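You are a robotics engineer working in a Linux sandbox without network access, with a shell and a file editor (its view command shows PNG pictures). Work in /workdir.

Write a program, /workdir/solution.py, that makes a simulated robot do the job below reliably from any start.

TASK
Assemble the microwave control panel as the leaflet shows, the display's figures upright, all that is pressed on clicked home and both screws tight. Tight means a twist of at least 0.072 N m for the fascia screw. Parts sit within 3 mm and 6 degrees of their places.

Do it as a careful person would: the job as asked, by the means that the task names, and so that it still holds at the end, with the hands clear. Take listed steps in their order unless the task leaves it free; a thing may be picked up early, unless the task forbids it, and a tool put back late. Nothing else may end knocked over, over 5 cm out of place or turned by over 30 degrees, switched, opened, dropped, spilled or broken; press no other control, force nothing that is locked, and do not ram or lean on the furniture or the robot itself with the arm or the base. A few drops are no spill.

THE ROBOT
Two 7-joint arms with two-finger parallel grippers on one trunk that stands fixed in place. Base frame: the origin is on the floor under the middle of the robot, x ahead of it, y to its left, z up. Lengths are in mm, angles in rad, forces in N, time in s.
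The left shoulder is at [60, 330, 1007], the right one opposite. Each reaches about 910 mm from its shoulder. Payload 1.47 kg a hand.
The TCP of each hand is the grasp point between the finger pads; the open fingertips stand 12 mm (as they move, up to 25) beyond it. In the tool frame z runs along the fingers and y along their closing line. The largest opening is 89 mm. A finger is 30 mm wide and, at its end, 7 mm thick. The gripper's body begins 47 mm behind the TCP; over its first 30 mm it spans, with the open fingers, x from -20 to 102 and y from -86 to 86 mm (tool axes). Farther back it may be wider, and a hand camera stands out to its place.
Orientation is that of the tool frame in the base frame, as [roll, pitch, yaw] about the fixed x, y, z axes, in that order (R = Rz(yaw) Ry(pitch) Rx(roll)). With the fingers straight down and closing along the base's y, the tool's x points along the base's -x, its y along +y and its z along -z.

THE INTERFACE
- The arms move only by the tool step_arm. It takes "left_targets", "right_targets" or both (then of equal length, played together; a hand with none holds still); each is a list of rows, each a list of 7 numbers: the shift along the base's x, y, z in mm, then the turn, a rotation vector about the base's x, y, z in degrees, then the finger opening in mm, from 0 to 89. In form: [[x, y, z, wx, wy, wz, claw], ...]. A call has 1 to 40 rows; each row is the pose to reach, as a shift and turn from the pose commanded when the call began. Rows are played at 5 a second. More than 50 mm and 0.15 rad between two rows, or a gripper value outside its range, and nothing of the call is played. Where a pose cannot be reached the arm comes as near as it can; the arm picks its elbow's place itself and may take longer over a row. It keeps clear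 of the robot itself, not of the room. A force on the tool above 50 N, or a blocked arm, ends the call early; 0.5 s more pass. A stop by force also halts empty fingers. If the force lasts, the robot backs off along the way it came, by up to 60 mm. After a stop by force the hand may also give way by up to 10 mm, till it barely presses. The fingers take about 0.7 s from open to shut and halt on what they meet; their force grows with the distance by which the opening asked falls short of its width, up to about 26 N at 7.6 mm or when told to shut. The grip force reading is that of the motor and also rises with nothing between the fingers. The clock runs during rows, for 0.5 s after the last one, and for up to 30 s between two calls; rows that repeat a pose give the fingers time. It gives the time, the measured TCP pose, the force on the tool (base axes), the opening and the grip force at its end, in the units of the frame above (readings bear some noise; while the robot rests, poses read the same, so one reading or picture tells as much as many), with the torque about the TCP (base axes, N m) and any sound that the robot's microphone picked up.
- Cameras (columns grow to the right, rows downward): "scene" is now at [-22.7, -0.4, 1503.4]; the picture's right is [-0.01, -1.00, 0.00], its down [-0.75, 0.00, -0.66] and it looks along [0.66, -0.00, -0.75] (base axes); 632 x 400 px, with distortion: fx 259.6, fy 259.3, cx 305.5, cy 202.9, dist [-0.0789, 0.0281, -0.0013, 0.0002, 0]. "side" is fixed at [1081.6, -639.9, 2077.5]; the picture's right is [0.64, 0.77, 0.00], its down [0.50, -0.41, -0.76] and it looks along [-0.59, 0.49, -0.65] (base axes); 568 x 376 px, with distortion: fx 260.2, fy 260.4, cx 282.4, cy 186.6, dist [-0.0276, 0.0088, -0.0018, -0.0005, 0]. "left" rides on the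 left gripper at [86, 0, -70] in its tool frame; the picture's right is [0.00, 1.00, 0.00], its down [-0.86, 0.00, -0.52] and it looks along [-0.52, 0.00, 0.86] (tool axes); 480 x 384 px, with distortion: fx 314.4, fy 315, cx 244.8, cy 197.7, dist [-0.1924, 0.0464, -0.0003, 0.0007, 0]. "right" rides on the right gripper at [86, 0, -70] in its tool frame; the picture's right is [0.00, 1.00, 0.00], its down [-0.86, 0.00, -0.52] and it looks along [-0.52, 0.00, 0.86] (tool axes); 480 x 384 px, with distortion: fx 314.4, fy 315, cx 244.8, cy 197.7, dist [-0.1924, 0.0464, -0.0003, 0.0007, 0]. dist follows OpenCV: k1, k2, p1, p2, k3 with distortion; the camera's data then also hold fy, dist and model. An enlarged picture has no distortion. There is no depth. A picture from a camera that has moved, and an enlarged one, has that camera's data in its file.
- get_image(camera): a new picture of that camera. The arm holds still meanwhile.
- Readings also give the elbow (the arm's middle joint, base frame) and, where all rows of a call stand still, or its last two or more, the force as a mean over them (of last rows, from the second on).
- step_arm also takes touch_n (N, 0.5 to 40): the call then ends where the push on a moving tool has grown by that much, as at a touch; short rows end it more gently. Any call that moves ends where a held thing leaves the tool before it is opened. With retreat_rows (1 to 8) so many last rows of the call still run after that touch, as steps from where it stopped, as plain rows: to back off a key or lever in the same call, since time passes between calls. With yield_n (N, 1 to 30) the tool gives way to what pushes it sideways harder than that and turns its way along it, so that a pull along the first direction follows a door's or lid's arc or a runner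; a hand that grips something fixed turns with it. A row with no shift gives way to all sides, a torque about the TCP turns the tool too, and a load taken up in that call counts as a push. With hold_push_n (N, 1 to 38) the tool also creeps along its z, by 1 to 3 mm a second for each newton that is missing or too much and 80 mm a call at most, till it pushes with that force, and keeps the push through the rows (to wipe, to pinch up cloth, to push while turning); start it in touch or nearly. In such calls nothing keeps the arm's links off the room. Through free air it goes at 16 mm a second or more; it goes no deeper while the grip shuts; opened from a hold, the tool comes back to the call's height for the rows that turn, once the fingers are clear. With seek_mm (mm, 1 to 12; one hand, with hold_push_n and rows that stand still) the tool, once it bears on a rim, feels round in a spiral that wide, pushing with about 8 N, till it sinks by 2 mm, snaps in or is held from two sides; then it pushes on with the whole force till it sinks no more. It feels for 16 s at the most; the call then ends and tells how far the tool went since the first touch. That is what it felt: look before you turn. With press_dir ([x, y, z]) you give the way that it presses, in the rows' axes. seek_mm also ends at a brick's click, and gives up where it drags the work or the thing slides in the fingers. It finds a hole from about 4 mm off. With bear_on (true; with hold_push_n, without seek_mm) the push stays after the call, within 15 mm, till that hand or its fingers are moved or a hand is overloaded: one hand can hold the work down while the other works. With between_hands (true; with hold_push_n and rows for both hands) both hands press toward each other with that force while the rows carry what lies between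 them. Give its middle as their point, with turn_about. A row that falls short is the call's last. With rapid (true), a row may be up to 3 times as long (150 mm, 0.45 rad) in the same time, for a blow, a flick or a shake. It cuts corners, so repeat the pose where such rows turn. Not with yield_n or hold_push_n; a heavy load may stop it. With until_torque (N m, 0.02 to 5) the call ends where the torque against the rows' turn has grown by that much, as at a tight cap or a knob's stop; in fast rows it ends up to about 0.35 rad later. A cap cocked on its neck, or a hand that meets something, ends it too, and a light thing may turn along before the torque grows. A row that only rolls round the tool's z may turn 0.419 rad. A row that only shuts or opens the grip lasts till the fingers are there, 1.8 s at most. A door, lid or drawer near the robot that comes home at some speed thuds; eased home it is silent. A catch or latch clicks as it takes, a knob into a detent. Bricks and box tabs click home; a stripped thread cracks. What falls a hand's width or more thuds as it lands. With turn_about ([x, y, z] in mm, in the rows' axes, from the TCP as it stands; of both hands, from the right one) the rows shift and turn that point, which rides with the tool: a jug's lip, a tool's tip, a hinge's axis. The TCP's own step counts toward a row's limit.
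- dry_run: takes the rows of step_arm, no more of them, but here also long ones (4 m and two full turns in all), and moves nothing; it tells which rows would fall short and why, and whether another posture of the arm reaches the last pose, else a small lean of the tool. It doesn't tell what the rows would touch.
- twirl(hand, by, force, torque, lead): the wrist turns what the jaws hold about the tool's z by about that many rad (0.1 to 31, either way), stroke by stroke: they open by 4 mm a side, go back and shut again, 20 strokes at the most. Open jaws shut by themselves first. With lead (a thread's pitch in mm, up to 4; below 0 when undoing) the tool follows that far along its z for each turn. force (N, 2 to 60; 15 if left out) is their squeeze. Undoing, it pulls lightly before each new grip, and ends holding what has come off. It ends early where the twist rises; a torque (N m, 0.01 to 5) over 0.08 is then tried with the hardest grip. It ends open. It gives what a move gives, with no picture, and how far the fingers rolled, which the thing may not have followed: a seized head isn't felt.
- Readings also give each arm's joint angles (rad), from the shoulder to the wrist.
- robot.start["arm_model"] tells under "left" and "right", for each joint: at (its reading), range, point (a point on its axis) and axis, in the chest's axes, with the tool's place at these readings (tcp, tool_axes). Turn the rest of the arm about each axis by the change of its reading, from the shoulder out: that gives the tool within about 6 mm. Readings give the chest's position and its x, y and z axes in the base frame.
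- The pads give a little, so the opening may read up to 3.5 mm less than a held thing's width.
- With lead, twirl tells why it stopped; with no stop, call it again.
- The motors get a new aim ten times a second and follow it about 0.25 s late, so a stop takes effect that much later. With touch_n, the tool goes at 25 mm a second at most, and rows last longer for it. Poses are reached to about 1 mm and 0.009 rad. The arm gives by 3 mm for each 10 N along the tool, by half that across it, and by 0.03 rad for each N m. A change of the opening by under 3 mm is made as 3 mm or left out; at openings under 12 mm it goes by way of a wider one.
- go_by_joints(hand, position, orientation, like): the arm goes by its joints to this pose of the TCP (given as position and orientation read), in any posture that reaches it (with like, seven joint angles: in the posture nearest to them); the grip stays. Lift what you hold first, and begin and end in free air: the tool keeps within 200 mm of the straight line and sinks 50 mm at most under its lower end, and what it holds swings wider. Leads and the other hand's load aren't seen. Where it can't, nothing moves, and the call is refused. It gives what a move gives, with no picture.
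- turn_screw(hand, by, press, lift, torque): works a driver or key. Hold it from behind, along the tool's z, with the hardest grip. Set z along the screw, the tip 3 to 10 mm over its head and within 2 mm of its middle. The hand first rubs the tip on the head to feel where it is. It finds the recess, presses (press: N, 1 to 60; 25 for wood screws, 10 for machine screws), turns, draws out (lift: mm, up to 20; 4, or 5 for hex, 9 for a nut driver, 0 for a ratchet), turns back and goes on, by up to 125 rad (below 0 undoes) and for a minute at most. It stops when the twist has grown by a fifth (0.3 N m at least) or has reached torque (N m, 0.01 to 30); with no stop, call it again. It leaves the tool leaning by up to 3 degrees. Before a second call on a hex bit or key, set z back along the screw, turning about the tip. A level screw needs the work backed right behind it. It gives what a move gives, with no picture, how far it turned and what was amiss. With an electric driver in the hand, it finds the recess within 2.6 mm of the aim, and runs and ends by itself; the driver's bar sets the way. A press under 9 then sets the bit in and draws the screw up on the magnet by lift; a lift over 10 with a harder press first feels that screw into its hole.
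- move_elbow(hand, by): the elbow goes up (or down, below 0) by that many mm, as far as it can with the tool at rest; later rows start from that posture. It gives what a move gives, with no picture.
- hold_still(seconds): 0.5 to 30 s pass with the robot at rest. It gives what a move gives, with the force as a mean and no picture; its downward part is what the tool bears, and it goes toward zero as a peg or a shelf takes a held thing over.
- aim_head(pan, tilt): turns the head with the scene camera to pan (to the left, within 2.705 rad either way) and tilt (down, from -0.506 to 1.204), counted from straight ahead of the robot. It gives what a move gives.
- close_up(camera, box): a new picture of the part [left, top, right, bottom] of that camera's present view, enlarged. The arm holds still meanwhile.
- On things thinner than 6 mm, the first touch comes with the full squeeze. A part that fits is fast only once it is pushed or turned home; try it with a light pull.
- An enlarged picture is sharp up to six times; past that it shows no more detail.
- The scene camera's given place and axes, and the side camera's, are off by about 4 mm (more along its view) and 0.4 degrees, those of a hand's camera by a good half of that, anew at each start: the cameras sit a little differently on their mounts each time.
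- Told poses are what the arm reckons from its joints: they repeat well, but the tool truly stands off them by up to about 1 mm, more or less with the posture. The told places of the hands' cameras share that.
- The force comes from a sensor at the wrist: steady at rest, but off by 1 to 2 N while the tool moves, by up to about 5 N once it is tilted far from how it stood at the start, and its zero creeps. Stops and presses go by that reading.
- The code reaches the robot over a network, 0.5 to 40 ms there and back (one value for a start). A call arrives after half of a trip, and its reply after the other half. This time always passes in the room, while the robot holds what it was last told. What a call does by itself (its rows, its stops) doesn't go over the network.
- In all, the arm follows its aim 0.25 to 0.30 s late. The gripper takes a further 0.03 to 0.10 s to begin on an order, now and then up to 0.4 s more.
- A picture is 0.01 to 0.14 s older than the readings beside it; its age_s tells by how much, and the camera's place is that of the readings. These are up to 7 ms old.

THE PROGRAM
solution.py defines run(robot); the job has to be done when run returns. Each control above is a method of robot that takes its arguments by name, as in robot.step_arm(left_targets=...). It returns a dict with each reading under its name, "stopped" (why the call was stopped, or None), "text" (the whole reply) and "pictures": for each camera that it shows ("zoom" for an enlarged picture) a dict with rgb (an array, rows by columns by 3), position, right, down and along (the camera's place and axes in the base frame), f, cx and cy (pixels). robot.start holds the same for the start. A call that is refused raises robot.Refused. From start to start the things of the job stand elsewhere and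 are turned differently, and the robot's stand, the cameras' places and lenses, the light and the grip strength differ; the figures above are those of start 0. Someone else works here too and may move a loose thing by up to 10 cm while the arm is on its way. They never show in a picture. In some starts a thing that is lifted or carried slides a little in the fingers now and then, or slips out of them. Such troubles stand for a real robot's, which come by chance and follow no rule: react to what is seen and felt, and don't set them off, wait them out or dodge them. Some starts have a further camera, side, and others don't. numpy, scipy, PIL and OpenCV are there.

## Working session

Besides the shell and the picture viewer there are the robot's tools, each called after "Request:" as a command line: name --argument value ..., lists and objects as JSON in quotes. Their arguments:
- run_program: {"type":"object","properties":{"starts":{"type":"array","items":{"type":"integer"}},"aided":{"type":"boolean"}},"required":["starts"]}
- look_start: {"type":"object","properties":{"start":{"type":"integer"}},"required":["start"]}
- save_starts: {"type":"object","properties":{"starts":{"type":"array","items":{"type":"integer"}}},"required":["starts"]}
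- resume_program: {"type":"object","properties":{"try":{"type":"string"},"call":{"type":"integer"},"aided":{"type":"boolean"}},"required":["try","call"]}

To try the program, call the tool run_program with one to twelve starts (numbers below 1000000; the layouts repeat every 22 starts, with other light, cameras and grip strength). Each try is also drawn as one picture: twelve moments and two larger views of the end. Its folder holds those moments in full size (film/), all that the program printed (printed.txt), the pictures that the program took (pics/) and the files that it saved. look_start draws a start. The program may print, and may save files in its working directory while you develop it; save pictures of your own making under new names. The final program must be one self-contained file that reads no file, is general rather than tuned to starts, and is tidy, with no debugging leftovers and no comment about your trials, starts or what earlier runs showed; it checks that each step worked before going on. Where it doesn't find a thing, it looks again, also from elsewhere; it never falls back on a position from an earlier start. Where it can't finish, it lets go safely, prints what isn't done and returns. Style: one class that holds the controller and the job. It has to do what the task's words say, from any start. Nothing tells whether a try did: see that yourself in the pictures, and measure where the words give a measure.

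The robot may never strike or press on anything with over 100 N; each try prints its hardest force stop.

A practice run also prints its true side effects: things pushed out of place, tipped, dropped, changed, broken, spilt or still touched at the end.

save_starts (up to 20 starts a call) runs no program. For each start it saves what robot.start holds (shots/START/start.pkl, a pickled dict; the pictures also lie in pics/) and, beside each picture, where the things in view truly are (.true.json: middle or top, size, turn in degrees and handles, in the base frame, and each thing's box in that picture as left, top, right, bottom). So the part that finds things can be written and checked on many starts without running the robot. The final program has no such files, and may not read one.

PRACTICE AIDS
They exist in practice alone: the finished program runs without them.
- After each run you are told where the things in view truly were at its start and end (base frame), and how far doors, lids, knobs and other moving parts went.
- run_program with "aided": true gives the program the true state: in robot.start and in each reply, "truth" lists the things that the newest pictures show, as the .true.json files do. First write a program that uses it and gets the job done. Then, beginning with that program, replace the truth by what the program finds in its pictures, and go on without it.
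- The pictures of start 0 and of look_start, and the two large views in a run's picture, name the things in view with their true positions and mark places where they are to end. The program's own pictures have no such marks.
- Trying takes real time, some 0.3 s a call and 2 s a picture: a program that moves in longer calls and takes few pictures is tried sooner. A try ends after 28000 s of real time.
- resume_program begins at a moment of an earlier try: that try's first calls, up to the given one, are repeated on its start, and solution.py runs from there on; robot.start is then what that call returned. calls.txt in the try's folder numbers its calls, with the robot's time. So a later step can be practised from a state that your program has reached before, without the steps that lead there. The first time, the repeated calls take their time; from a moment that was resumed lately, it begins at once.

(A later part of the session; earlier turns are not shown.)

```bash
cd /workdir && sed -n 1,460p src/main.py
```

```text
"""Assembles the microwave control panel with two arms and their hand cameras.

Lengths are in mm, angles in degrees and poses are 4 x 4 matrices. A part's frame lies in the middle
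of its underside, with u along it, v across it and z up.
"""
from contextlib import suppress
from itertools import product
from types import SimpleNamespace

import cv2
import numpy as np
from numpy.linalg import inv, norm
from scipy.optimize import linear_sum_assignment
from scipy.spatial.transform import Rotation


def shift(x=0.0, y=0.0, z=0.0):
    return motion([x, y, z, 0, 0, 0])


def spin(x=0.0, y=0.0, z=0.0):
    return motion([0, 0, 0, x, y, z])


def motion(six):
    """The pose of a shift and a rotation vector."""
    pose = np.eye(4)
    pose[:3, :3] = cv2.Rodrigues(np.radians(np.array(six[3:], float)))[0]
    pose[:3, 3] = six[:3]
    return pose


def change(start, end):
    """The shift and the rotation vector that lead from one pose to another."""
    turn = Rotation.from_matrix(end[:3, :3] @ start[:3, :3].T).as_rotvec(degrees=True)
    return np.r_[end[:3, 3] - start[:3, 3], turn]


def moved(pose, six):
    """The pose, shifted and turned about its own origin."""
    result = spin(*six[3:]) @ pose
    result[:3, 3] = pose[:3, 3] + six[:3]
    return result


def carry(pose, points):
    return np.asarray(points, float) @ pose[:3, :3].T + pose[:3, 3]


def best(results):
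    """The one of several (thing, quality) pairs with the highest quality."""
    return max(results, key=lambda result: result[1])


def lie_of(pose):
    """The one of the ways to lie on the table that a pose comes nearest to."""
    return max(LIES, key=lambda lie: lie[2, :3] @ pose[2, :3])


def placed(shape, u, v, z):
    return [(a + u, b + v, c, d, low + z, high + z) for a, b, c, d, low, high in shape]


# A shape lists blocks as (u, v, half length, half width, bottom, top). A block without a width is
# round, and one without a height is a mark or a hole in a surface.
ENDS = (-1, 1)
STEMS = (-14, 12, 38, 64, 90)
PEGS = [(138 * end, 14, 2.1, 0, 16.3, 22.9) for end in ENDS]
SHAPES = {
    "housing": [(0, 0, 176, 36, 3.3, 10.6)]
    + [(158 * end, 0, 8.45, 24.5, 11.7, 35.8) for end in ENDS]
    + [(158 * end, 0, 6.45, 22.5, 38.9, 38.9) for end in ENDS]
    + [(158 * end, 0, 2.15, 0, 38.9, 38.9) for end in ENDS]
    + PEGS,
    "board": [(0, 0, 146, 22, 0, 1.6), (-12.1, 8.5, 12.9, 10.45, 2.2, 19)]
    + [(138 * end, 14, 2.3, 0, 1.6, 1.6) for end in ENDS]
    + [(126 * end, 0, 5.8, 5.8, 1.6, 9.4) for end in ENDS]
    + [(126 * end, 0, 3, 0, 9.9, 33.2) for end in ENDS]
    + [(u, -12, 4.8, 4.8, 1.6, 6.3) for u in STEMS]
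    + [(u, -12, 2.5, 0, 6.8, 32.3) for u in STEMS]
    + [(u, 11, 5.2, 1.75, 3.2, 6.75) for u in (30, 68)]
    + [(-70, 0, 15.3, 1.75, 3.6, 7.65), (103, 12, 2.2, 0, 2.4, 6.7)],
    "fascia": [(0, 0, 170, 28, 0, 29.7), (-70, 0, 29.2, 13.2, 29.7, 29.7)]
    + [(158 * end, 0, 2.7, 0, 29.7, 29.7) for end in ENDS]
    + [(126 * end, 0, 4.15, 0, 29.7, 29.7) for end in ENDS]
    + [(u, -12, 3.65, 0, 29.7, 29.7) for u in STEMS]
    + [(u, 11.1, 8, 1.55, 29.7, 29.7) for u in STEMS],
    "display": [(0, 0, 27.9, 11.9, 0, 22.6)],
    "relay": [(0, 0, 9.9, 6.9, 0, 16.5)],
    "buzzer": [(0, 0, 6.9, 0, 0, 13.5), (0, 0, 1.2, 0, 13.5, 13.5)],
    "knob": [(0, 0, 14.8, 0, 0, 16.4), (0, 0, 12.45, 0, 16.6, 16.6)],
    "button": [(0, 0, 7.65, 0, 0, 11.45)],
    "screw": [(0, 0, 4.4, 0, 14, 16.8), (0, 0, 2.5, 0, 1.5, 14)],
    "screw's core": [(0, 0, 4.4, 0, 14, 17.2), (0, 0, 2.1, 0, 0.5, 14)],
    "block": [(0, 0, 35, 16, 0, 16)],
}
SOCKETS = {"display": (16.9, 3), "relay": (6.4, 2.9), "buzzer": (3.4, 0), "knob": (4.1, 0), "button": (3.4, 0)}

# Colours as (brightness, red over green, blue over green): logarithms, relative to the table's.
PALETTE = [
    ("table", 0, 0, 0), ("table", -0.22, 0, 0), ("dark", -0.6, -0.16, 0), ("dark", -1.1, -0.03, 0),
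    ("grey", 0.05, -0.2, 0), ("white", 0.6, -0.19, 0), ("wood", 0, 0.04, -0.37),
    ("orange", -0.15, 0.38, -0.7), ("orange", 0.1, 0.27, -0.35), ("yellow", 0.2, -0.05, -0.85),
    ("red", -0.15, 0.6, -0.03), ("green", -0.35, -0.65, -0.42), ("blue", -0.1, -0.43, 0.38),
    ("mint", -0.2, -0.55, -0.05), ("violet", -0.3, 0, 0.35),
]
TONE = np.float32([[0.1, 1, 0], [0.1, -1, -1], [0.1, 0, 1]])
BUTTONS = ("blue", "yellow", "white", "red", "green")


def kind(shape, colours, side, *, handles=(0,), floor=3.0, stands=0.0, symmetry=360, push=8, within=3.0):
    """A kind of part: on which side it is looked for first, which blocks the fingers may take and how far
    above a block's foot they end, how high it stands, the turn that leaves it the same, and the
    push that has to bring it within some height of its seat."""
    return dict(shape=SHAPES[shape], colours=colours, side=side, handles=[SHAPES[shape][i] for i in handles],
                floor=floor, stands=stands, symmetry=symmetry, push=push, within=within, socket=SOCKETS.get(shape))


KINDS = {
    "housing": kind("housing", ("dark",), 0),
    "board": kind("board", ("green", "mint", "yellow"), 0, handles=(1, 13), floor=5.5, stands=10, push=4, within=2),
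    "fascia": kind("fascia", ("grey", "white"), 0),
    "block": kind("block", ("wood",), -1, symmetry=180),
    "screw": kind("screw", ("grey", "white", "dark"), -1, floor=-3.2, stands=8, symmetry=15, push=4),
    "display": kind("display", ("dark", "grey", "white", "mint"), 1, push=16),
    "relay": kind("relay", ("orange",), 1, symmetry=180),
    "buzzer": kind("buzzer", ("dark", "grey"), 1, symmetry=15),
    "knob": kind("knob", ("dark", "grey", "white"), 1, symmetry=15, within=5),
    **{colour + " button": kind("button", (colour,), -1, symmetry=15, within=4) for colour in BUTTONS},
}


def new_part(name):
    return SimpleNamespace(name=name, pose=None, hints=[], support=[], slack=FLAT, **KINDS[name])


# Where the parts belong, in the housing's frame.
BOARD_SEAT = (0, 0, 16)
BOARD_PARTS = {(-70, 0, 17.6): "display", (103, 12, 17.6): "buzzer", (30, 11, 17.6): "relay", (68, 11, 17.6): "relay"}
FASCIA_SEAT = (0, 0, 12)
FASCIA_TOP = 41.7
PANEL_HULL = SHAPES["housing"][:1] + placed(SHAPES["fascia"][:1], *FASCIA_SEAT)
SCREW_SEATS = {"left": (-158, 0, 32.3), "right": (158, 0, 32.3)}
BUTTON_SEATS = [(u, -12, 43) for u in STEMS]
KNOB_SEATS = [(126 * end, 0, 43.7) for end in ENDS]
BLOCK_HOLES = (-18, 18)
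SCREW_TURNS = 7
TIGHT = 0.085

SIDE = {"left": 1, "right": -1}
OTHER = {"left": "right", "right": "left"}
DOWN = [0, 0, -1]
TABLE = 740.0
CRUISE = 885.0
REACH = 640.0
FINGERS_DOWN = spin(z=90) @ spin(x=180)
LOOKING_DOWN = spin(y=-36) @ spin(x=180)
EITHER_WAY = (spin(), spin(z=180))
LIES = (spin(), spin(x=90), spin(x=90) @ spin(z=90), spin(x=180), spin(x=80))
UPRIGHT, ON_SIDE, ON_END, ON_TOP, ON_RIM = LIES
FALLEN_SCREW = shift(z=4.6) @ ON_RIM @ shift(z=-15.4)
LOOKOUTS = [("left", 570, 320), ("left", 570, 30), ("right", 570, -250),
            ("right", 640, -60), ("left", 660, 220), ("right", 660, -330), ("left", 520, 420)]
MAP = np.stack(np.meshgrid(np.arange(440, 1000, 2.0), np.arange(-640, 640, 2.0), indexing="ij"), -1)
OVER_PANEL = np.mgrid[-176:177:2, -36:37:2, 14:64:2].reshape(3, -1).T
FLAT = (20, 20, 2, 0, 0, 20)
ON_TABLE = (20, 20, 0, 0, 0, 20)
ASLANT = (20, 20, 6, 6, 2, 20)
NUDGE = (2, 2, 1, 0, 0, 1)
LENS_SLACK = np.array([2.5, 2.5, 4, 0.25, 0.25, 0.25, 0.005])
FOUND, FAINT = 0.45, 0.25
TRIES = 6


class PanelAssembler:
    """The robot's controller and the job. A step that did not work raises RuntimeError."""

    def __init__(self, robot):
        self.robot, self.state = robot, dict(robot.start)
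        self.troubles = (RuntimeError, ValueError, cv2.error, robot.Refused)
        self.aim = {hand: self.pose(hand) for hand in SIDE}
        self.claw = {hand: min(89.0, self.state[hand + "_opening"]) for hand in SIDE}
        self.optics = {hand: robot.start["pictures"][hand] for hand in SIDE}
        self.mount = {}
        for hand, picture in self.optics.items():
            camera = shift(*picture["position"])
            camera[:3, :3] = Rotation.from_matrix(
                np.c_[picture["right"], picture["down"], picture["along"]]).as_matrix()
            self.mount[hand] = inv(self.aim[hand]) @ camera
        self.lens = {hand: np.zeros(7) for hand in SIDE}
        self.held = {}
        self.filled = set()
        self.fallen = set()
        self.before = {}
        self.failures = 0
        self.clicked = False
        self.at_rest = True
        self.panel = new_part("housing")
        self.names = {BOARD_SEAT: "board", **BOARD_PARTS, **dict.fromkeys(SCREW_SEATS.values(), "screw"),
                      **dict.fromkeys(KNOB_SEATS, "knob")}

    # Moving

    def call(self, control, **arguments):
        reply = getattr(self.robot, control)(**arguments)
        self.state.update(reply)
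        self.at_rest = control in ("hold_still", "close_up")
        self.clicked |= any(sound in str(reply.get("heard")) for sound in ("snap", "click"))
        return reply

    def pose(self, hand):
        pose = shift(*self.state[hand + "_position"])
        pose[:3, :3] = Rotation.from_euler("xyz", self.state[hand + "_orientation"]).as_matrix()
        return pose

    def force(self, hand):
        return np.array(self.state[hand + "_ft_force"], float)

    def play(self, paths, **options):
        """Plays a list of poses for each hand and returns why it stopped early, if it did."""
        rows = {hand + "_targets": [[*change(self.aim[hand], pose).tolist(), float(self.claw[hand])] for pose in path]
                for hand, path in paths.items()}
        stopped = self.call("step_arm", **rows, **options)["stopped"]
        pressing = "hold_push_n" in options
        for hand, path in paths.items():
            if len(paths) == 1 and not pressing and norm(change(path[-1], self.pose(hand))[:3]) > 8:
                stopped = stopped or "the hand fell short"
            self.aim[hand] = self.pose(hand) if stopped or pressing else path[-1]
        if self.held and "left the tool" in str(stopped):
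            raise RuntimeError("the part slipped out of the fingers")
        return stopped

    @staticmethod
    def way(start, end, step, count=1):
        """Poses on the straight way between two, at most a step apart."""
        six = change(start, end)
        count = max(count, int(np.ceil(max(norm(six[:3]) / step, norm(six[3:]) / 8))))
        return [moved(start, six * index / count) for index in range(1, count + 1)]

    def glide(self, hand, goal, step=30, **options):
        return self.play({hand: self.way(self.aim[hand], goal, step)}, **options)

    def rise(self, hand, height, step=15):
        self.glide(hand, shift(z=height) @ self.aim[hand], step)

    def grip(self, hand, opening):
        if opening != self.claw[hand]:
            self.claw[hand] = opening
            self.play({hand: [self.aim[hand]] * 2})
        return self.state[hand + "_opening"]

    def roll(self, hand, centre, angle):
        """Rolls the hand about its own axis to an angle from the centre pose."""
        now = inv(centre) @ self.aim[hand]
        angles = np.linspace(np.degrees(np.arctan2(now[1, 0], now[0, 0])), angle, 10)
        self.play({hand: [centre @ spin(z=angle) for angle in angles]})

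    def downward(self, hand):
        """The way to press for a straight push: somewhat inward, as the loaded arm bends outward."""
        inward = (60, 330 * SIDE[hand]) - self.aim[hand][:2, 3]
        return [*(0.35 * inward / norm(inward)).tolist(), -1]

    def push(self, hand, force):
        """Presses what is held down with this force, giving way sideways, and eases off again."""
        for newtons in (force, 2)[:1 + (force > 5)]:
            self.play({hand: [self.aim[hand]] * 10}, hold_push_n=newtons, press_dir=DOWN, yield_n=1)

    def press(self, hand):
        """Presses straight down, harder and harder till something clicks, and eases off again."""
        free = self.force(hand)
        for newtons in (14, 20, 26, 32, 37, 37):
            relief = shift(*(self.force(hand) - free)[:2] / 6)
            self.play({hand: [relief @ self.aim[hand]] * 8}, hold_push_n=newtons, press_dir=self.downward(hand))
            if self.clicked:
                break
        self.ease(hand)

    def ease(self, hand):
        """Takes the load off after a hard push, so that the hand is again where it aims."""
        self.play({hand: [self.aim[hand]] * 8}, hold_push_n=2, press_dir=self.downward(hand))

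    @staticmethod
    def stretch(hand, pose):
        """How far the wrist's centre is from the shoulder with the tool at this pose."""
        arm = carry(pose, (0, 0, -247)) - (60, 330 * SIDE[hand], 1007)
        along = arm @ pose[:3, 2]
        return np.hypot(along, norm(arm - along * pose[:3, 2]) - 76)

    @staticmethod
    def twist(hand, pose):
        """How far the hand's camera is turned from facing away from the shoulder."""
        arm = complex(pose[0, 3] - 60, pose[1, 3] - 330 * SIDE[hand])
        return np.angle(complex(-pose[1, 1], pose[0, 1]) / arm, deg=True)

    def reachable(self, hand, pose):
        return abs(self.twist(hand, pose)) < 125 and all(
            self.stretch(hand, shift(z=height) @ pose) < REACH for height in (0, 45))

    def overhead(self, hand, pose):
        """The pose raised to a height fit for travel, and drawn in as far as the arm needs."""
        pose = shift(z=max(0, CRUISE - pose[2, 3])) @ pose
        while self.stretch(hand, pose) > REACH:
            inward = (60, 330 * SIDE[hand]) - pose[:2, 3]
            pose = shift(*4 * inward / norm(inward)) @ pose
        return pose

    def posture(self, hand, goal):
        """Joint angles that reach the pose with the elbow up."""
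        model = self.robot.start["arm_model"][hand]
        limits = np.array(model["range"]) + (0.12, -0.12)
        home = shift(*model["tcp"])
        home[:3, :3] = Rotation.from_matrix(np.array(model["tool_axes"]).T).as_matrix()
        bearing = np.arctan2(goal[1, 3] - 330 * SIDE[hand], goal[0, 3] - 60)
        angles = np.array([-SIDE[hand] * bearing, 0.5, 0, 1.5, 0, 1.0, SIDE[hand] * np.radians(self.twist(hand, goal))])
        for _ in range(60):
            link, points, axes = shift(*self.state["chest position"]), [], []
            for point, axis, turn in zip(np.array(model["point"]), np.array(model["axis"]), angles - model["at"]):
                points.append(carry(link, point)), axes.append(link[:3, :3] @ axis)
                link = link @ shift(*point) @ spin(*np.degrees(turn) * axis) @ shift(*-point)
            error = change(link @ home, goal) * (1, 1, 1, 3.5, 3.5, 3.5)
            if norm(error) < 0.1:
                break
            slopes = np.c_[np.cross(axes, carry(link, home[:3, 3]) - points), 200 * np.array(axes)].T
            step = slopes.T @ np.linalg.solve(slopes @ slopes.T + 25 * np.eye(6), error)
            angles = np.clip(angles + step * min(1, 0.3 / abs(step).max()), *limits.T)
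        return angles.tolist()

    def leap(self, hand, goal):
        """Moves the arm by its joints, through free air."""
        stopped = self.call("go_by_joints", hand=hand, position=goal[:3, 3].tolist(), like=self.posture(hand, goal),
                            orientation=Rotation.from_matrix(goal[:3, :3]).as_euler("xyz").tolist())["stopped"]
        self.aim[hand] = self.pose(hand) if stopped else goal
        if stopped:
            raise RuntimeError(f"the {hand} arm stopped on its way: {stopped}")

    def swing(self, hand, goal):
        """Takes the hand to the place over the goal, high above everything on the table."""
        if self.aim[hand][2, 3] < CRUISE - 5:
            self.glide(hand, self.overhead(hand, self.aim[hand]))
        goal = self.overhead(hand, goal)
        if abs(change(self.aim[hand], goal)).max() > 0.1:
            try:
                self.leap(hand, goal)
            except self.robot.Refused:
                self.leap(hand, shift(520, 200 * SIDE[hand], 950) @ spin(x=180))
                self.leap(hand, goal)

    def park(self, hand):
        self.swing(hand, shift(430, 480 * SIDE[hand], 1000) @ spin(x=180))

    def travel(self, hand, goal):
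        self.park(OTHER[hand])
        self.swing(hand, goal)

    # Seeing

    def look(self, hand, focus=None, radius=None):
        """A picture without distortion of a ball around the focus, or of all that the camera sees."""
        if not self.at_rest:
            self.call("hold_still", seconds=0.5)
        optics, lens = self.optics[hand], self.lens[hand]
        size = np.array(optics["rgb"].shape[1::-1], float)
        middle = half = size / 2
        if focus is not None:
            local = carry(inv(self.pose(hand) @ self.mount[hand]), focus)
            slope = local[:2] / local[2]
            bend = 1 + optics["dist"][0] * (slope @ slope) + optics["dist"][1] * (slope @ slope) ** 2
            half = size * np.clip(radius * optics["f"] / local[2] / size[1], 1 / 12, 1 / 2)
            middle = np.clip(optics["f"] * bend * slope + (optics["cx"], optics["cy"]), half, size - half)
        box = np.r_[middle - half, middle + half].tolist()
        picture = self.call("close_up", camera=hand, box=box)["pictures"]["zoom"]
        image = picture["rgb"].astype(np.float32)
        image *= 140 / np.percentile(image.mean(2), 90)
        tool, gap = self.pose(hand), self.state[hand + "_opening"] / 2
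        blockers = [([(0, (gap + 7) * end, 15, 7, -47, self.fingertips(2 * gap)) for end in ENDS], tool)]
        if hand in self.held:
            blockers.append((self.held[hand].shape, tool @ self.held[hand].in_hand))
        return SimpleNamespace(image=cv2.GaussianBlur(image, (0, 0), 0.5 if half[0] > 150 else 1.0), tool=tool,
                               camera=tool @ self.mount[hand] @ motion(lens[:6]), f=picture["f"] * (1 + lens[6]),
                               centre=np.array([picture["cx"], picture["cy"]]), blockers=blockers, jolt=np.zeros(3))

    def facing(self, hand, focus, distance, axes):
        """The pose with these axes from which the hand's camera looks at the focus."""
        camera = axes @ self.mount[hand]
        return shift(*(focus - distance * camera[:3, 2] - camera[:3, 3])) @ axes

    @staticmethod
    def project(view, camera, points):
        local = carry(inv(camera), points)
        return local[..., :2] / np.maximum(local[..., 2:], 1) * view.f + view.centre

    @staticmethod
    def sample(image, pixels):
        pixels = pixels.astype(np.float32)
        return cv2.remap(image, pixels[..., 0], pixels[..., 1], cv2.INTER_LINEAR)

    @staticmethod
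    def outline(shape, eye):
        """Points on the edges of a shape as seen from the eye, and the edges' directions."""
        lines, rows = [], []
        for u, v, length, width, low, high in shape:
            if width:
                posts = [(u + i * length, v + j * width) for i, j in ((1, 1), (-1, 1), (-1, -1), (1, -1))]
                lines += [((*posts[i - 1], z), (*posts[i], z)) for i in range(4) for z in {low, high}]
            else:
                angle = np.linspace(0, 2 * np.pi, int(10 + 3 * length), endpoint=False)
                cos, sin = np.cos(angle), np.sin(angle)
                rows += [np.c_[u + length * cos, v + length * sin, z + 0 * cos, -sin, cos, 0 * cos]
                         for z in {low, high}]
                way = complex(eye[0] - u, eye[1] - v)
                flanks = np.angle(way) + np.arccos(min(1, length / abs(way))) * np.array(ENDS)
                posts = np.c_[u + length * np.cos(flanks), v + length * np.sin(flanks)]
            lines += [((*post, low), (*post, high)) for post in posts if high - low > 3]
        for start, end in np.array(lines, float):
            size = norm(end - start)
            steps = np.linspace(0, 1, int(3 + size / (1.5 + size / 100)))[1:-1, None]
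            rows.append(np.c_[start + steps * (end - start), (end - start) / size + 0 * steps])
        return np.hsplit(np.vstack(rows), 2)

    @staticmethod
    def hidden(shape, points, eye, give=0.12):
        """Which points the shape hides from the eye."""
        ray = eye - points + 1e-7
        result = np.zeros(len(points), bool)
        for u, v, length, width, low, high in shape:
            if high == low:
                continue
            first = ((u - length + give, v - (width or length) + give, low + give) - points) / ray
            second = ((u + length - give, v + (width or length) - give, high - give) - points) / ray
            near, far = np.minimum(first, second).max(1), np.maximum(first, second).min(1)
            if not width:
                offset, flat = points[:, :2] - (u, v), (ray[:, :2] ** 2).sum(1)
                middle = -(offset * ray[:, :2]).sum(1) / flat
                half = middle ** 2 - ((offset ** 2).sum(1) - (length - give) ** 2) / flat
                half = np.sqrt(np.maximum(half, 0))
                near, far = np.maximum(near, middle - half), np.minimum(far, middle + half)
            result |= (far > np.maximum(near, 0)) & (near < 1)
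        return result

    def visible(self, view, shape, pose):
        """The camera in the part's frame, and the edge points that it sees with their directions."""
        camera = inv(pose) @ view.camera
        eye = camera[:3, 3]
        points, along = self.outline(shape, eye)
        pixels = self.project(view, camera, points)
        across = np.cross(along, points - eye)
        keep = (pixels > 8).all(1) & (pixels < np.array(view.image.shape[1::-1]) - 8).all(1)
        keep &= norm(across, axis=1) > 0.25 * norm(points - eye, axis=1)
        keep[keep] = ~self.hidden(shape, points[keep], eye)
        for blocker, place in view.blockers:
            local = inv(place) @ pose
            keep[keep] = ~self.hidden(blocker, carry(local, points[keep]), carry(local, eye), -1)
        return camera, points[keep], along[keep], across[keep] / norm(across[keep], axis=1)[:, None]

    def search(self, shape, pose, views, span, twist):
        """Shifts and turns the pose over a grid till the shape's edges lie best on the pictures'."""
        step = max(0.75, span / 10)
        steps = np.arange(-round(span / step), round(span / step) + 1) * step
        lie = lie_of(pose)
        offsets = carry(inv(lie), list(product(steps, steps, [0])))
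```

```bash
cd /workdir && sed -n 460,925p src/main.py
```

```text
        offsets = carry(inv(lie), list(product(steps, steps, [0])))
        seen = [(view, *self.visible(view, shape, pose)) for view in views]
        cloud = np.vstack([entry[2] for entry in seen])
        if len(cloud) < 12:
            return pose
        pivot = cloud.mean(0)
        count = int(np.radians(twist) * norm(cloud - pivot, axis=1).max() / (1.5 * step))
        turns = [shift(*pivot) @ spin(*angle * lie[2, :3]) @ shift(*-pivot)
                 for angle in np.arange(-count, count + 1) * twist / max(count, 1)]
        score = np.zeros((len(turns), len(offsets)))
        for view, camera, points, along, _ in seen:
            if not len(points):
                continue
            points, along = points[::1 + len(cloud) // 500], along[::1 + len(cloud) // 500]
            zoom = min(1, 1.7 / step * norm(points.mean(0) - camera[:3, 3]) / view.f)
            image = cv2.resize(view.image, None, fx=zoom, fy=zoom, interpolation=cv2.INTER_AREA)
            slope = (cv2.Sobel(image, -1, 1, 0) + 1j * cv2.Sobel(image, -1, 0, 1)) / 8
            field = (slope ** 2).sum(2) / ((abs(slope) ** 2).sum(2) + 12)
            field = cv2.GaussianBlur(np.dstack([field.real, field.imag]), (0, 0), 0.8)
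            for row, turn in zip(score, turns):
                pixels = self.project(view, camera, carry(turn, points))
                way = (self.project(view, camera, carry(turn, points + along)) - pixels) @ (1, 1j)
                way = (way / abs(way)) ** 2
                pixels = self.project(view, camera, (carry(turn, points) + offsets[:, None]).reshape(-1, 3))
                found = self.sample(field, (pixels.reshape(len(offsets), -1, 2) + 0.5) * zoom - 0.5)
                row -= found[..., 0] @ way.real + found[..., 1] @ way.imag
        turn, offset = np.unravel_index(score.argmax(), score.shape)
        return pose @ shift(*offsets[offset]) @ turns[turn]

    def edges(self, view, shape, pose, window):
        """For each visible edge point: how far off the picture's edge lies, and how clear it is."""
        camera, points, along, across = self.visible(view, shape, pose)
        if not len(points):
            return camera, points, across, np.zeros(0), np.zeros(0)
        pixel = norm(points - camera[:3, 3], axis=1).mean() / view.f
        window = max(window, 2.5 * pixel)
        step = max(0.6 * pixel, 0.08)
        reach = np.arange(-int(window / step) - 2, int(window / step) + 3) * step
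        probes = points[:, None] + reach[:, None] * across[:, None]
        profile = sum(self.sample(view.image, self.project(view, camera, probes + side * along[:, None]))
                      for side in (-0.4, 0, 0.4)) / 3
        slope = norm(profile[:, 2:] - profile[:, :-2], axis=2) / (2 * step) * max(pixel, 0.15)
        before, here, after = slope[:, :-2], slope[:, 1:-1], slope[:, 2:]
        peaks = here * ((here >= before) & (here > after))
        index = np.argmax(np.sqrt(peaks) * np.exp(-0.7 * (reach[2:-2] / window) ** 2), 1)
        before, here, after, peaks = (values[np.arange(len(index)), index] for values in (before, here, after, peaks))
        fraction = np.clip(0.5 * (before - after) / np.minimum(before - 2 * here + after, -1e-6), -1, 1)
        return camera, points, across, reach[2:-2][index] + step * fraction, np.clip((peaks - 1) / 3, 0, 1)

    def fit(self, shape, pose, views, slack=FLAT, lens=None, pivot=np.eye(4)):
        """Refines a pose on the pictures' edges, and the camera's own errors if a lens is given.

        Slack tells how far the pose may stray along and about the pivot's axes. Returns the pose and
        the share of the edges that were found, in the free direction where that share is least.
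        """
        spread = np.r_[slack, LENS_SLACK * (lens is not None), [0.15 * (len(views) > 1)] * 3 * len(views)]
        state = np.concatenate([np.zeros(13)] + [view.jolt for view in views])
        for window in (2.5, 1.6, 1, 0.7, 0.7):
            rows, gaps, clear = [], [], []
            for index, view in enumerate(views):
                jolt = slice(13 + 3 * index, 16 + 3 * index)
                view = SimpleNamespace(**vars(view))
                view.camera = view.camera @ motion(state[6:12]) @ shift(*state[jolt])
                view.f *= 1 + state[12]
                trial = pose @ pivot @ motion(state[:6]) @ inv(pivot)
                camera, points, across, gap, strength = self.edges(view, shape, trial, window)
                local, normal = carry(inv(camera), points), across @ camera[:3, :3]
                points, across = carry(inv(pivot), points), across @ pivot[:3, :3]
                row = np.zeros((len(points), len(state)))
                row[:, :13] = np.c_[across, np.radians(np.cross(points, across)), -normal,
                                    -np.radians(np.cross(local, normal)), (normal * local)[:, :2].sum(1)]
                row[:, jolt] = -normal
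                rows.append(row), gaps.append(gap), clear.append(strength)
            rows, gaps, clear = np.vstack(rows), np.concatenate(gaps), np.concatenate(clear)
            if len(gaps) < 12:
                return pose, 0.0
            gaps, scaled = gaps + rows @ state, rows * spread
            for _ in range(3):
                weight = 6 * clear / (1 + ((gaps - rows @ state) / (0.45 * window)) ** 2) ** 2
                normal = scaled.T * weight
                state = spread * np.linalg.solve(normal @ scaled + np.eye(len(state)), normal @ gaps)
        if lens is not None:
            lens += state[6:13]
        angles = np.arange(8 if slack[1] >= slack[0] else 1) * np.pi / 8
        ways = (rows[:, :2] @ [np.cos(angles), np.sin(angles)]) ** 2
        found = clear * (abs(gaps - rows @ state) < 0.45)
        return pose @ pivot @ motion(state[:6]) @ inv(pivot), float((found @ ways / (ways.sum(0) + 1)).min())

    def match(self, shape, pose, views, span=8, twist=0, slack=FLAT):
        return self.fit(shape, self.search(shape, pose, views, span, twist), views, slack, pivot=inv(lie_of(pose)))

    def chart(self, view, height):
        """Names the colour of each cell of a map of the table, seen at this height above it."""
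        pixels = self.project(view, view.camera, np.dstack([MAP, np.full(MAP.shape[:2], TABLE + height)]))
        seen = self.sample(np.ones(view.image.shape[:2], np.float32), pixels) > 0.99
        tone = np.log(self.sample(view.image, pixels) + 4) @ TONE
        tone -= np.median(tone[seen & (abs(MAP - (690, 20)) < (190, 460)).all(2)], 0)
        bare = (seen & (norm(tone, axis=2) < 0.1)).astype(np.float32)[..., None]
        blurred = cv2.blur(np.dstack([tone * bare, bare]), (41, 41))
        tone -= blurred[..., :3] / (blurred[..., 3:] + 0.02)
        samples = np.array([entry[1:] for entry in PALETTE]) * (0.3, 1, 1)
        nearest = (2 * tone @ samples.T - (samples ** 2).sum(1)).argmax(2)
        return np.where(seen, np.array([entry[0] for entry in PALETTE])[nearest], "")

    def candidates(self, view, shape, colours, count):
        """Poses where a patch of the part's size and colours lies on the table, likeliest first."""
        _, _, length, width, _, height = shape[0]
        names = self.chart(view, 0.75 * height)
        inside, ground = np.isin(names, colours).astype(np.float32), (names == "table").astype(np.float32)
        size = int(length / 2 + 12)
        cells = 2.0 * np.stack(np.mgrid[-size:size + 1, -size:size + 1], -1)
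        yaws = np.arange(-180, 0, min(10, 450 / length)) if width else [-90]
        scores = []
        for yaw in yaws:
            local = cells @ spin(z=yaw)[:2, :2]
            outside = (abs(local) - (length, width)).max(2) if width else norm(local, axis=2) - length
            core, rim = outside < -1, (outside > 2 + 0.15 * height) & (outside < 7 + 0.15 * height)
            scores.append(cv2.filter2D(inside, -1, core / core.sum())
                          * cv2.filter2D(0.5 * (1 - inside + ground), -1, rim / rim.sum()))
        peaks, poses = np.max(scores, 0), []
        while len(poses) < count and peaks.max() > 0.3:
            cell = np.unravel_index(peaks.argmax(), peaks.shape)
            yaw = yaws[np.argmax([score[cell] for score in scores])]
            poses.append(shift(*MAP[cell], TABLE) @ spin(z=yaw))
            peaks[norm(MAP - MAP[cell], axis=2) < length + 10] = 0
        return poses

    def silhouette(self, view, shape, poses):
        """The one of the poses that, once shifted over the table, best covers a grey patch, and how well."""
        tone = np.log(cv2.GaussianBlur(view.image, (0, 0), 1.5) + 4) @ TONE
        _, red, blue = np.moveaxis(tone - np.percentile(tone, 70, (0, 1)), 2, 0)
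        grey, fits = np.float32(np.clip(-10 * red - 0.4, 0, 1) * (blue > -0.45)), []
        for pose in poses:
            mask, camera = np.zeros_like(grey), inv(pose) @ view.camera
            for block in shape:
                pixels = self.project(view, camera, self.outline([block], camera[:3, 3])[0])
                cv2.fillConvexPoly(mask, cv2.convexHull(np.int32(pixels)), 1)
            if not 0 < mask.sum() == mask[1:-1, 1:-1].sum():
                return pose, 0
            left, top, width, height = cv2.boundingRect(cv2.dilate(np.uint8(mask), np.ones((31, 31))))
            misfit, _, corner, _ = cv2.minMaxLoc(
                cv2.matchTemplate(grey, mask[top:top + height, left:left + width], cv2.TM_SQDIFF))
            pixel = self.project(view, view.camera, pose[:3, 3]) + corner - (left, top)
            ray, drop = view.camera[:3, :3] @ np.r_[pixel - view.centre, view.f], (pose - view.camera)[:3, 3]
            fits.append((shift(*ray * drop[2] / ray[2] - drop) @ pose, max(0, 1 - misfit / mask.sum())))
        return best(fits)

    def legibility(self, view, pose):
        """How well the display's face shows its figures upright, if it lies in this pose."""
        text = cv2.putText(np.zeros((120, 400), np.uint8), "12:00", (10, 100), cv2.FONT_HERSHEY_SIMPLEX, 4, 255, 12)
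        left, top, width, height = cv2.boundingRect(text)
        text = cv2.resize(text[top:top + height, left:left + width], (76, 22), interpolation=cv2.INTER_AREA)
        v, u = np.mgrid[11:-11.1:-0.5, -26:26.1:0.5]
        cells = carry(pose, np.dstack([u, v, np.full(u.shape, SHAPES["display"][0][5])]))
        face = self.sample(view.image, self.project(view, view.camera, cells))[..., 1:].mean(2)
        face, text = (ink - cv2.GaussianBlur(ink, (0, 0), 4) for ink in (face, np.float32(np.pad(text, 3))))
        return cv2.matchTemplate(face, text, cv2.TM_CCOEFF_NORMED).max()

    def peg_brightness(self, views, pose):
        """How bright the pictures are around the dark housing's light pegs, if it lies in this pose."""
        spots = carry(pose, [[(u + a, v + b, top) for a, b in product(range(-5, 6), repeat=2)]
                             for u, v, _, _, _, top in PEGS])
        return sum(self.sample(view.image, self.project(view, view.camera, spots)).max() for view in views)

    # Finding

    def find(self, part, least=FOUND):
        """Looks for a part from one lookout after another, and maps the free room around it."""
        inspect = self.inspect_long if part.shape[0][2] > 100 else self.inspect_small
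        inspect = self.inspect_screw if part.name == "screw" else inspect
        count = 8 if self.may_have_fallen(part.name) else 3
        for hand, x, y in sorted(LOOKOUTS[:3], key=lambda spot: abs(spot[2] - 300 * part.side)) + LOOKOUTS[3:]:
            lookout = self.facing(hand, np.array([x, y, TABLE]), 480, LOOKING_DOWN)
            self.travel(hand, lookout)
            if hand not in self.held:
                self.grip(hand, 89)
            overview = self.look(hand)
            guesses = self.candidates(overview, part.shape, part.colours, 2 * count)
            if part.name not in ("housing", "board"):
                guesses = [guess for guess in guesses if not self.covers(self.panel, guess)]
            for guess in part.hints + guesses[:count]:
                self.swing(hand, lookout)
                pose, quality = inspect(hand, part, shift(z=part.stands) @ guess)
                if quality > least:
                    part.pose, part.room = pose, self.room(overview, part.shape, self.middle(part, pose))
                    return part
        raise RuntimeError(f"the {part.name} is nowhere to be seen")

    def inspect_long(self, hand, part, guess):
        """The pose of a long part near a guess, from three close pictures, and how well it fits. One that was
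        seen before has not turned round, and a board that has fallen may lie aslant on something."""
        _, _, length, _, _, height = part.shape[0]
        views = [self.look(hand, carry(guess, (u * length, 0, height)), 62) for u in (-0.8, 0, 0.8)]
        slack = (20, 20, 4, 0, 0, 20)
        pose, _ = best(self.match(part.shape, guess @ turn, views, 22, 3, slack) for turn in EITHER_WAY)
        turns = EITHER_WAY
        if part.pose is not None:
            turns = [max(turns, key=lambda turn: (pose @ turn)[:3, 0] @ part.pose[:3, 0])]
        elif part.name == "housing":
            turns = [max(turns, key=lambda turn: self.peg_brightness(views, pose @ turn))]
        if part.name == "board" and self.may_have_fallen("board"):
            part.slack = ASLANT
            rolls = [turn @ spin(x=roll) for turn, roll in product(turns, range(-28, 29, 7))]
            slopes = [shift(u, 0, z) @ spin(y=pitch) for u, z, pitch in product((-26, 0, 26), (0, 10), (-6, 0, 6))]
            for trials in (rolls, slopes):
                pose, quality = best(self.match(part.shape, pose @ trial, views, 12, 1, ASLANT) for trial in trials)
            return pose, quality
        pose, quality = best(self.match(part.shape, shift(z=height) @ pose @ turn, views, 4, 0.5, slack)
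                             for turn, height in product(turns, (0, -5, 5)))
        return shift(z=guess[2, 3] - pose[2, 3]) @ pose, quality

    def inspect_small(self, hand, part, guess):
        """The pose of a small part near a guess, and how well it fits. One that may have fallen can lie any
        way, so it is also looked at closely from two sides."""
        _, _, length, _, _, height = part.shape[0]
        fallen = part.socket and self.may_have_fallen(part.name)
        part.view = self.look(hand, carry(guess, (0, 0, height / 2)), 25 + 0.9 * length)
        pose, quality = self.recognise(part, guess, [part.view], fallen)
        if not fallen:
            return pose, quality
        if quality < 0.4:
            return pose, 0
        focus, views = self.middle(part, pose)[:3, 3], []
        for turn in (-35, 35):
            self.swing(hand, self.facing(hand, focus, 250, spin(z=turn) @ spin(x=180)))
            views.append(self.look(hand, focus, 18 + length))
            views[-1].blockers.append((self.panel.shape, self.panel.pose))
        pose, quality = self.recognise(part, shift(*(focus - guess[:3, 3])[:2]) @ guess, views, fallen)
        return pose, quality - 0.15

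    def recognise(self, part, guess, views, fallen):
        """The pose of a small part that fits the pictures best, and how well."""
        _, _, _, width, _, height = part.shape[0]

        def lying(lie):
            length, _, level = self.halves(part, lie)
            twist = 14 if length > 20 else 45 * bool(width or lie is not UPRIGHT)
            return best(self.match(part.shape, guess @ spin(z=turn) @ shift(z=level) @ lie @ shift(z=-height / 2),
                                   views, 11, twist, ON_TABLE) for turn in ((0,) if length > 20 else (0, 90)))

        pose, quality = standing = lying(UPRIGHT)
        if part.name == "display" and quality > FOUND:
            pose, legibility = standing = best((pose @ turn, self.legibility(views[0], pose @ turn))
                                               for turn in EITHER_WAY)
            if legibility > FOUND:
                return pose, quality
        if not fallen:
            return standing
        flipped = pose @ shift(z=height) @ ON_TOP
        if self.fit([(0, 0, *part.socket, 0, 0)], flipped, views, (0.5, 0.5, 0, 0, 0, 0))[1] > 0.5:
            standing = flipped, quality
        return best([standing, lying(ON_SIDE), lying(ON_END)])

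    def inspect_screw(self, hand, screw, guess):
        """The pose of a fallen screw near a guess, on its block or on the table, and how well it fits."""
        view = self.look(hand, guess[:3, 3], 45)
        lies = [UPRIGHT, shift(z=17.2) @ ON_TOP] + [spin(z=turn) @ FALLEN_SCREW for turn in range(0, 360, 5)]
        for level in (screw.block.shape[0][5], 0):
            place = shift(*guess[:2, 3], TABLE + level)
            pose, quality = self.silhouette(view, SHAPES["screw's core"], [place @ lie for lie in lies])
            if self.covers(screw.block, self.middle(screw, pose)):
                break
        u, v, _ = carry(inv(screw.block.pose), pose[:3, 3])
        in_hole = lie_of(pose) is not ON_RIM and np.hypot(abs(u) - BLOCK_HOLES[1], v) < 7
        return pose, 0 if in_hole or self.covers(self.panel, pose) else quality ** 2

    def watch(self, focus):
        """Two pictures of the whole panel, from the right and from the left."""
        views = []
        for lean in (18, -18):
            self.travel("left", self.facing("left", focus, 420, spin(x=lean) @ LOOKING_DOWN))
            views.append(self.look("left", focus, 170))
        return SimpleNamespace(focus=focus, views=views)

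    def novelty(self, before, now, points):
        """How much of the picture around each point has changed from one view to another from the same place."""
        difference = np.log(now.image + 12) - np.log(before.image + 12)
        difference = norm(difference - np.median(difference, (0, 1)), axis=2)
        changed = cv2.morphologyEx(np.clip(difference / 0.25 - 0.3, 0, 1), cv2.MORPH_OPEN, np.ones((3, 3)))
        pixels = self.project(now, now.camera, points)
        return self.sample(cv2.GaussianBlur(changed, (0, 0), 5), pixels.reshape(19 * 2 - 1, -1, 2)).ravel()

    def find_on_panel(self, part, before):
        """Looks for a part where the panel has changed since it was watched. Returns whether it lies there."""
        views, cells = self.watch(before.focus).views, carry(self.panel.pose, OVER_PANEL)
        score = np.prod([self.novelty(*pair, cells) for pair in zip(before.views, views)], 0)
        score *= self.clearance(self.panel.shape, OVER_PANEL) > 3
        self.note(part, before, views, score)
        if score.max() < 0.1:
            return False
        u, v, z = OVER_PANEL[score.argmax()]
        column = np.array([(u, v, height) for height in np.arange(z, z - 12, -0.5)])
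        foot = column[np.argmax(np.r_[self.clearance(self.panel.shape, column[:-1]), 0] < 0.5)]
        guess = self.panel.pose @ shift(*foot)
        pose, quality = self.inspect_small("left", part, guess)
        self.note2(guess, pose, quality)
        part.pose = pose if quality > FAINT else guess
        self.swing("left", self.facing("left", np.array([*LOOKOUTS[1][1:], TABLE]), 480, LOOKING_DOWN))
        part.room = self.room(self.look("left"), part.shape, guess)
        return True

    def may_have_fallen(self, name):
        return name in self.fallen or self.failures > 1

    @staticmethod
    def halves(part, lie):
        """Half the length, width and height of a part that lies this way."""
        _, _, length, width, _, height = part.shape[0]
        return abs(lie[:3, :3]) @ (length, width or length, height / 2)

    @staticmethod
    def middle(part, pose):
        """The level frame in the middle of a part, however it lies."""
        return pose @ shift(z=part.shape[0][5] / 2) @ inv(lie_of(pose))

    def find_screw(self):
        """Finds the block, and a screw that has fallen or else one that stands in it."""
        block, screw = self.find(new_part("block")), new_part("screw")
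        if self.may_have_fallen("screw"):
            screw.block, screw.hints = block, [block.pose]
            with suppress(RuntimeError):
                return self.find(screw)
        block.view.blockers.append((block.shape, block.pose))
        places = {u: block.pose @ shift(u, 0, screw.stands) for u in BLOCK_HOLES}
        u = max(places, key=lambda u: self.match(screw.shape, places[u], [block.view], 1, 0, (1, 1, 0, 0, 0, 0))[1])
        screw.pose, screw.room, screw.support = places[u], block.room, placed(block.shape, -u, 0, -screw.stands)
        return screw

    @staticmethod
    def covers(part, pose):
        return (abs(carry(inv(part.pose), pose[:3, 3])[:2]) < part.shape[0][2:4]).all()

    def room(self, view, shape, pose):
        """How far each cell of the map is from anything but bare table and this part."""
        _, _, length, width, _, height = shape[0]
        local = (MAP - pose[:2, 3]) @ pose[:2, :2]
        outside = (abs(local) - (length, width)).max(2) if width else norm(local, axis=2) - length
        free = (self.chart(view, 12) == "table") | (outside < 3 + 0.3 * height)
        return 2 * cv2.distanceTransform(cv2.medianBlur(free.astype(np.uint8), 3), cv2.DIST_L2, 5)

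    def locate(self, hand, shape, pose, hover, spots, radius, slack=FLAT):
        """Measures a thing around some spots on it, from two sides, on the way to the hovering pose."""
        self.swing(hand, hover @ spin(z=np.copysign(70, self.twist(hand, hover))))
        views = [self.look(hand, focus, radius) for focus in carry(pose, spots)]
        if self.glide(hand, hover):
            raise RuntimeError("the hand did not get to its place")
        views += [self.look(hand, focus, radius) for focus in carry(pose, spots)]
        twist = 3 * bool(shape[0][3])
        pose, quality = best(self.match(shape, shift(z=height) @ pose, views, 8, twist, slack)
                             for height in (0, -2.5, 2.5))
        if quality < 0.4 or self.fit(shape, pose, views[len(spots):], NUDGE)[1] < 0.25:
            raise RuntimeError("it is not where it was seen")
        return pose

    def calibrate(self, hand):
        """Learns how the hand's camera sits by looking at the housing's end from many sides."""
        side, views = SIDE[hand], []
        focus = carry(self.panel.pose, (-145 * side, 0, 25))
        for yaw, lean, distance in ((-90, (0, 0), 125), (0, (0, -25), 135), (0, (25 * side, 0), 135),
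                                    (90, (0, 0), 125), (70, (0, 0), 230), (-70, (0, 0), 230)):
            self.travel(hand, shift(*focus) @ spin(*lean) @ spin(z=yaw) @ spin(x=180) @ shift(z=-distance))
            views.append(self.look(hand, focus, 46))
        pose = self.search(self.panel.shape, self.panel.pose, views, 10, 3)
        for view in views:
            view.jolt = (pose - self.search(self.panel.shape, pose, [view], 7, 0))[:3, 3] @ view.camera[:3, :3]
        lens = self.lens[hand].copy()
        pose, quality = self.fit(self.panel.shape, pose, views, FLAT, lens)
        if quality < 0.62:
            raise RuntimeError(f"the {hand} camera's pictures of the housing do not agree")
        self.lens[hand], self.panel.pose = lens, pose

    # Planning a grip

    @staticmethod
    def fingertips(opening):
        """How far the fingertips stand beyond the grasp point."""
        return np.interp(opening, (0, 12, 20, 30, 45, 60, 75, 89), (24.2, 24.8, 25, 24.8, 23.3, 21.2, 17.5, 12))

    def finger_points(self, span, play):
        """Points on the lower fingers, in the tool's frame, opened by this much on each side."""
        return np.array([(x * min(1, 0.87 + back / 45), end * (span / 2 + y * (play + (7 if back < 10 else 14))),
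                          self.fingertips(span) - back)
                         for x in np.linspace(-15, 15, 9) for y in (0, 0.25, 0.5, 0.75, 1) for end in ENDS
                         for back in (0, 5, 10, 15, 21, 28, 36)])

    @staticmethod
    def clearance(shape, points):
        """The distance from each point to the nearest of the shape's blocks."""
        least = np.full(len(points), 50.0)
        for u, v, length, width, low, high in shape:
            flat = points[:, :2] - (u, v)
            flat = abs(flat) - (length, width) if width else norm(flat, axis=1)[:, None] - length
            gaps = np.c_[flat, np.maximum(low - points[:, 2], points[:, 2] - high)]
            least = np.minimum(least, norm(np.maximum(gaps, 0), axis=1) + np.minimum(gaps.max(1), 0))
        return least

    def crowding(self, part, tool, span):
        """A cost for how near the open fingers come to the panel and to the other things around a part."""
        points, on_panel = carry(tool, self.finger_points(span, 5)), self.covers(self.panel, part.pose)
        room = 6 if on_panel else self.sample(part.room, (points[None, :, 1::-1] - MAP[0, 0, ::-1]) / 2)
        gap = self.clearance(self.panel.shape if on_panel else PANEL_HULL, carry(inv(self.panel.pose), points)).min()
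        return 40 * np.clip(1 - room / 6, 0, 1).mean() + 2 * np.clip(2 - gap, 0, 4) ** 2

    def grips(self, handle, floor):
        """All ways to hold a block, as (cost, tool's pose in the part's frame, width), cheapest first."""
        u, v, length, width, low, high = handle
        ways = []
        for turn, tilt, offset in product(range(0, 360, 90 if width else 15), range(0, 46, 4), (0, 4, 8)):
            span = 2 * (width if width and turn % 180 else length)
            height = floor + 13 * np.sin(np.radians(tilt))
            if height - offset * np.tan(np.radians(tilt)) < 0.6 * (high - low) - 2.2:
                tip = shift(u, v, low) @ spin(z=turn) @ shift(0, offset, height) @ spin(x=tilt)
                ways.append((0.15 * (tilt + offset), tip @ FINGERS_DOWN @ shift(z=-self.fingertips(span)), span))
        return sorted(ways, key=lambda way: way[0])

    def plan(self, part, goal):
        """The best hand and grip for taking the part to the goal, by the first handle that allows it, or None."""
        return next(filter(None, (self.plan_by(handle, part, goal) for handle in part.handles)), None)

    def plan_by(self, handle, part, goal):
        chosen, least = None, np.inf
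        rest = [block for block in part.shape if block != handle] if part.name == "board" else []
        for (cost, grip, span), hand in product(self.grips(handle, part.floor), SIDE):
            if cost >= least:
                break
            if not self.reachable(hand, goal @ grip):
                continue
            fingers = carry(grip, self.finger_points(span, 3))
            gap = min(self.clearance(rest, fingers).min(),
                      self.clearance(self.panel.shape, carry(inv(self.panel.pose) @ goal, fingers)).min())
            cost += max(0, 2.5 - gap) ** 2 + abs(self.twist(hand, goal @ grip)) / 60
            if gap < 0 or cost >= least:
                continue
            for turn in range(0, 360, part.symmetry):
                tool = part.pose @ spin(z=turn) @ grip
                if self.reachable(hand, tool):
                    total = cost + self.crowding(part, tool, span) + abs(self.twist(hand, tool)) / 60
                    if total < least:
                        chosen, least = SimpleNamespace(hand=hand, grip=grip, span=span, turn=spin(z=turn)), total
        return chosen

    def leaning(self, tilt, offset, span):
        """The hand's pose with the fingers just clear of the table, over the middle of a part's foot."""
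        tip = shift(0, offset, 2 + 13 * np.sin(np.radians(tilt))) @ spin(x=tilt)
        return tip @ FINGERS_DOWN @ shift(z=-self.fingertips(span))

    def plan_from_above(self, part, step, offsets):
        """The best hand and grip for taking a small part from above, however it lies. The grips differ by
        turns of a step, unless the part stands on a round face."""
        *spans, height = 2 * self.halves(part, lie_of(part.pose))
        foot, ways = self.middle(part, part.pose) @ shift(z=-height / 2), []
        turns = range(0, 360, 15 if np.isclose(*spans) else step)
        for hand, turn, offset, tilt in product(SIDE, turns, offsets, (0, 8, 16, 24)):
            span = spans[turn // 90 % 2]
            lean = self.leaning(tilt, offset, span)
            tool = foot @ spin(z=turn) @ lean
            if self.reachable(hand, tool):
                plan = SimpleNamespace(hand=hand, grip=inv(part.pose) @ tool, span=span, turn=UPRIGHT, lean=lean)
                cost = self.crowding(part, tool, span) + (2 * tilt + abs(offset)) / 12
                ways.append((cost + abs(self.twist(hand, tool)) / 60, plan))
        if not ways:
            raise RuntimeError(f"no hand reaches the fallen {part.name}")
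        return min(ways, key=lambda way: way[0])[1]

    def plan_press(self, shape, seat):
        """The best hand, and its pose in the panel's frame, for pressing on the part that was added last."""
```

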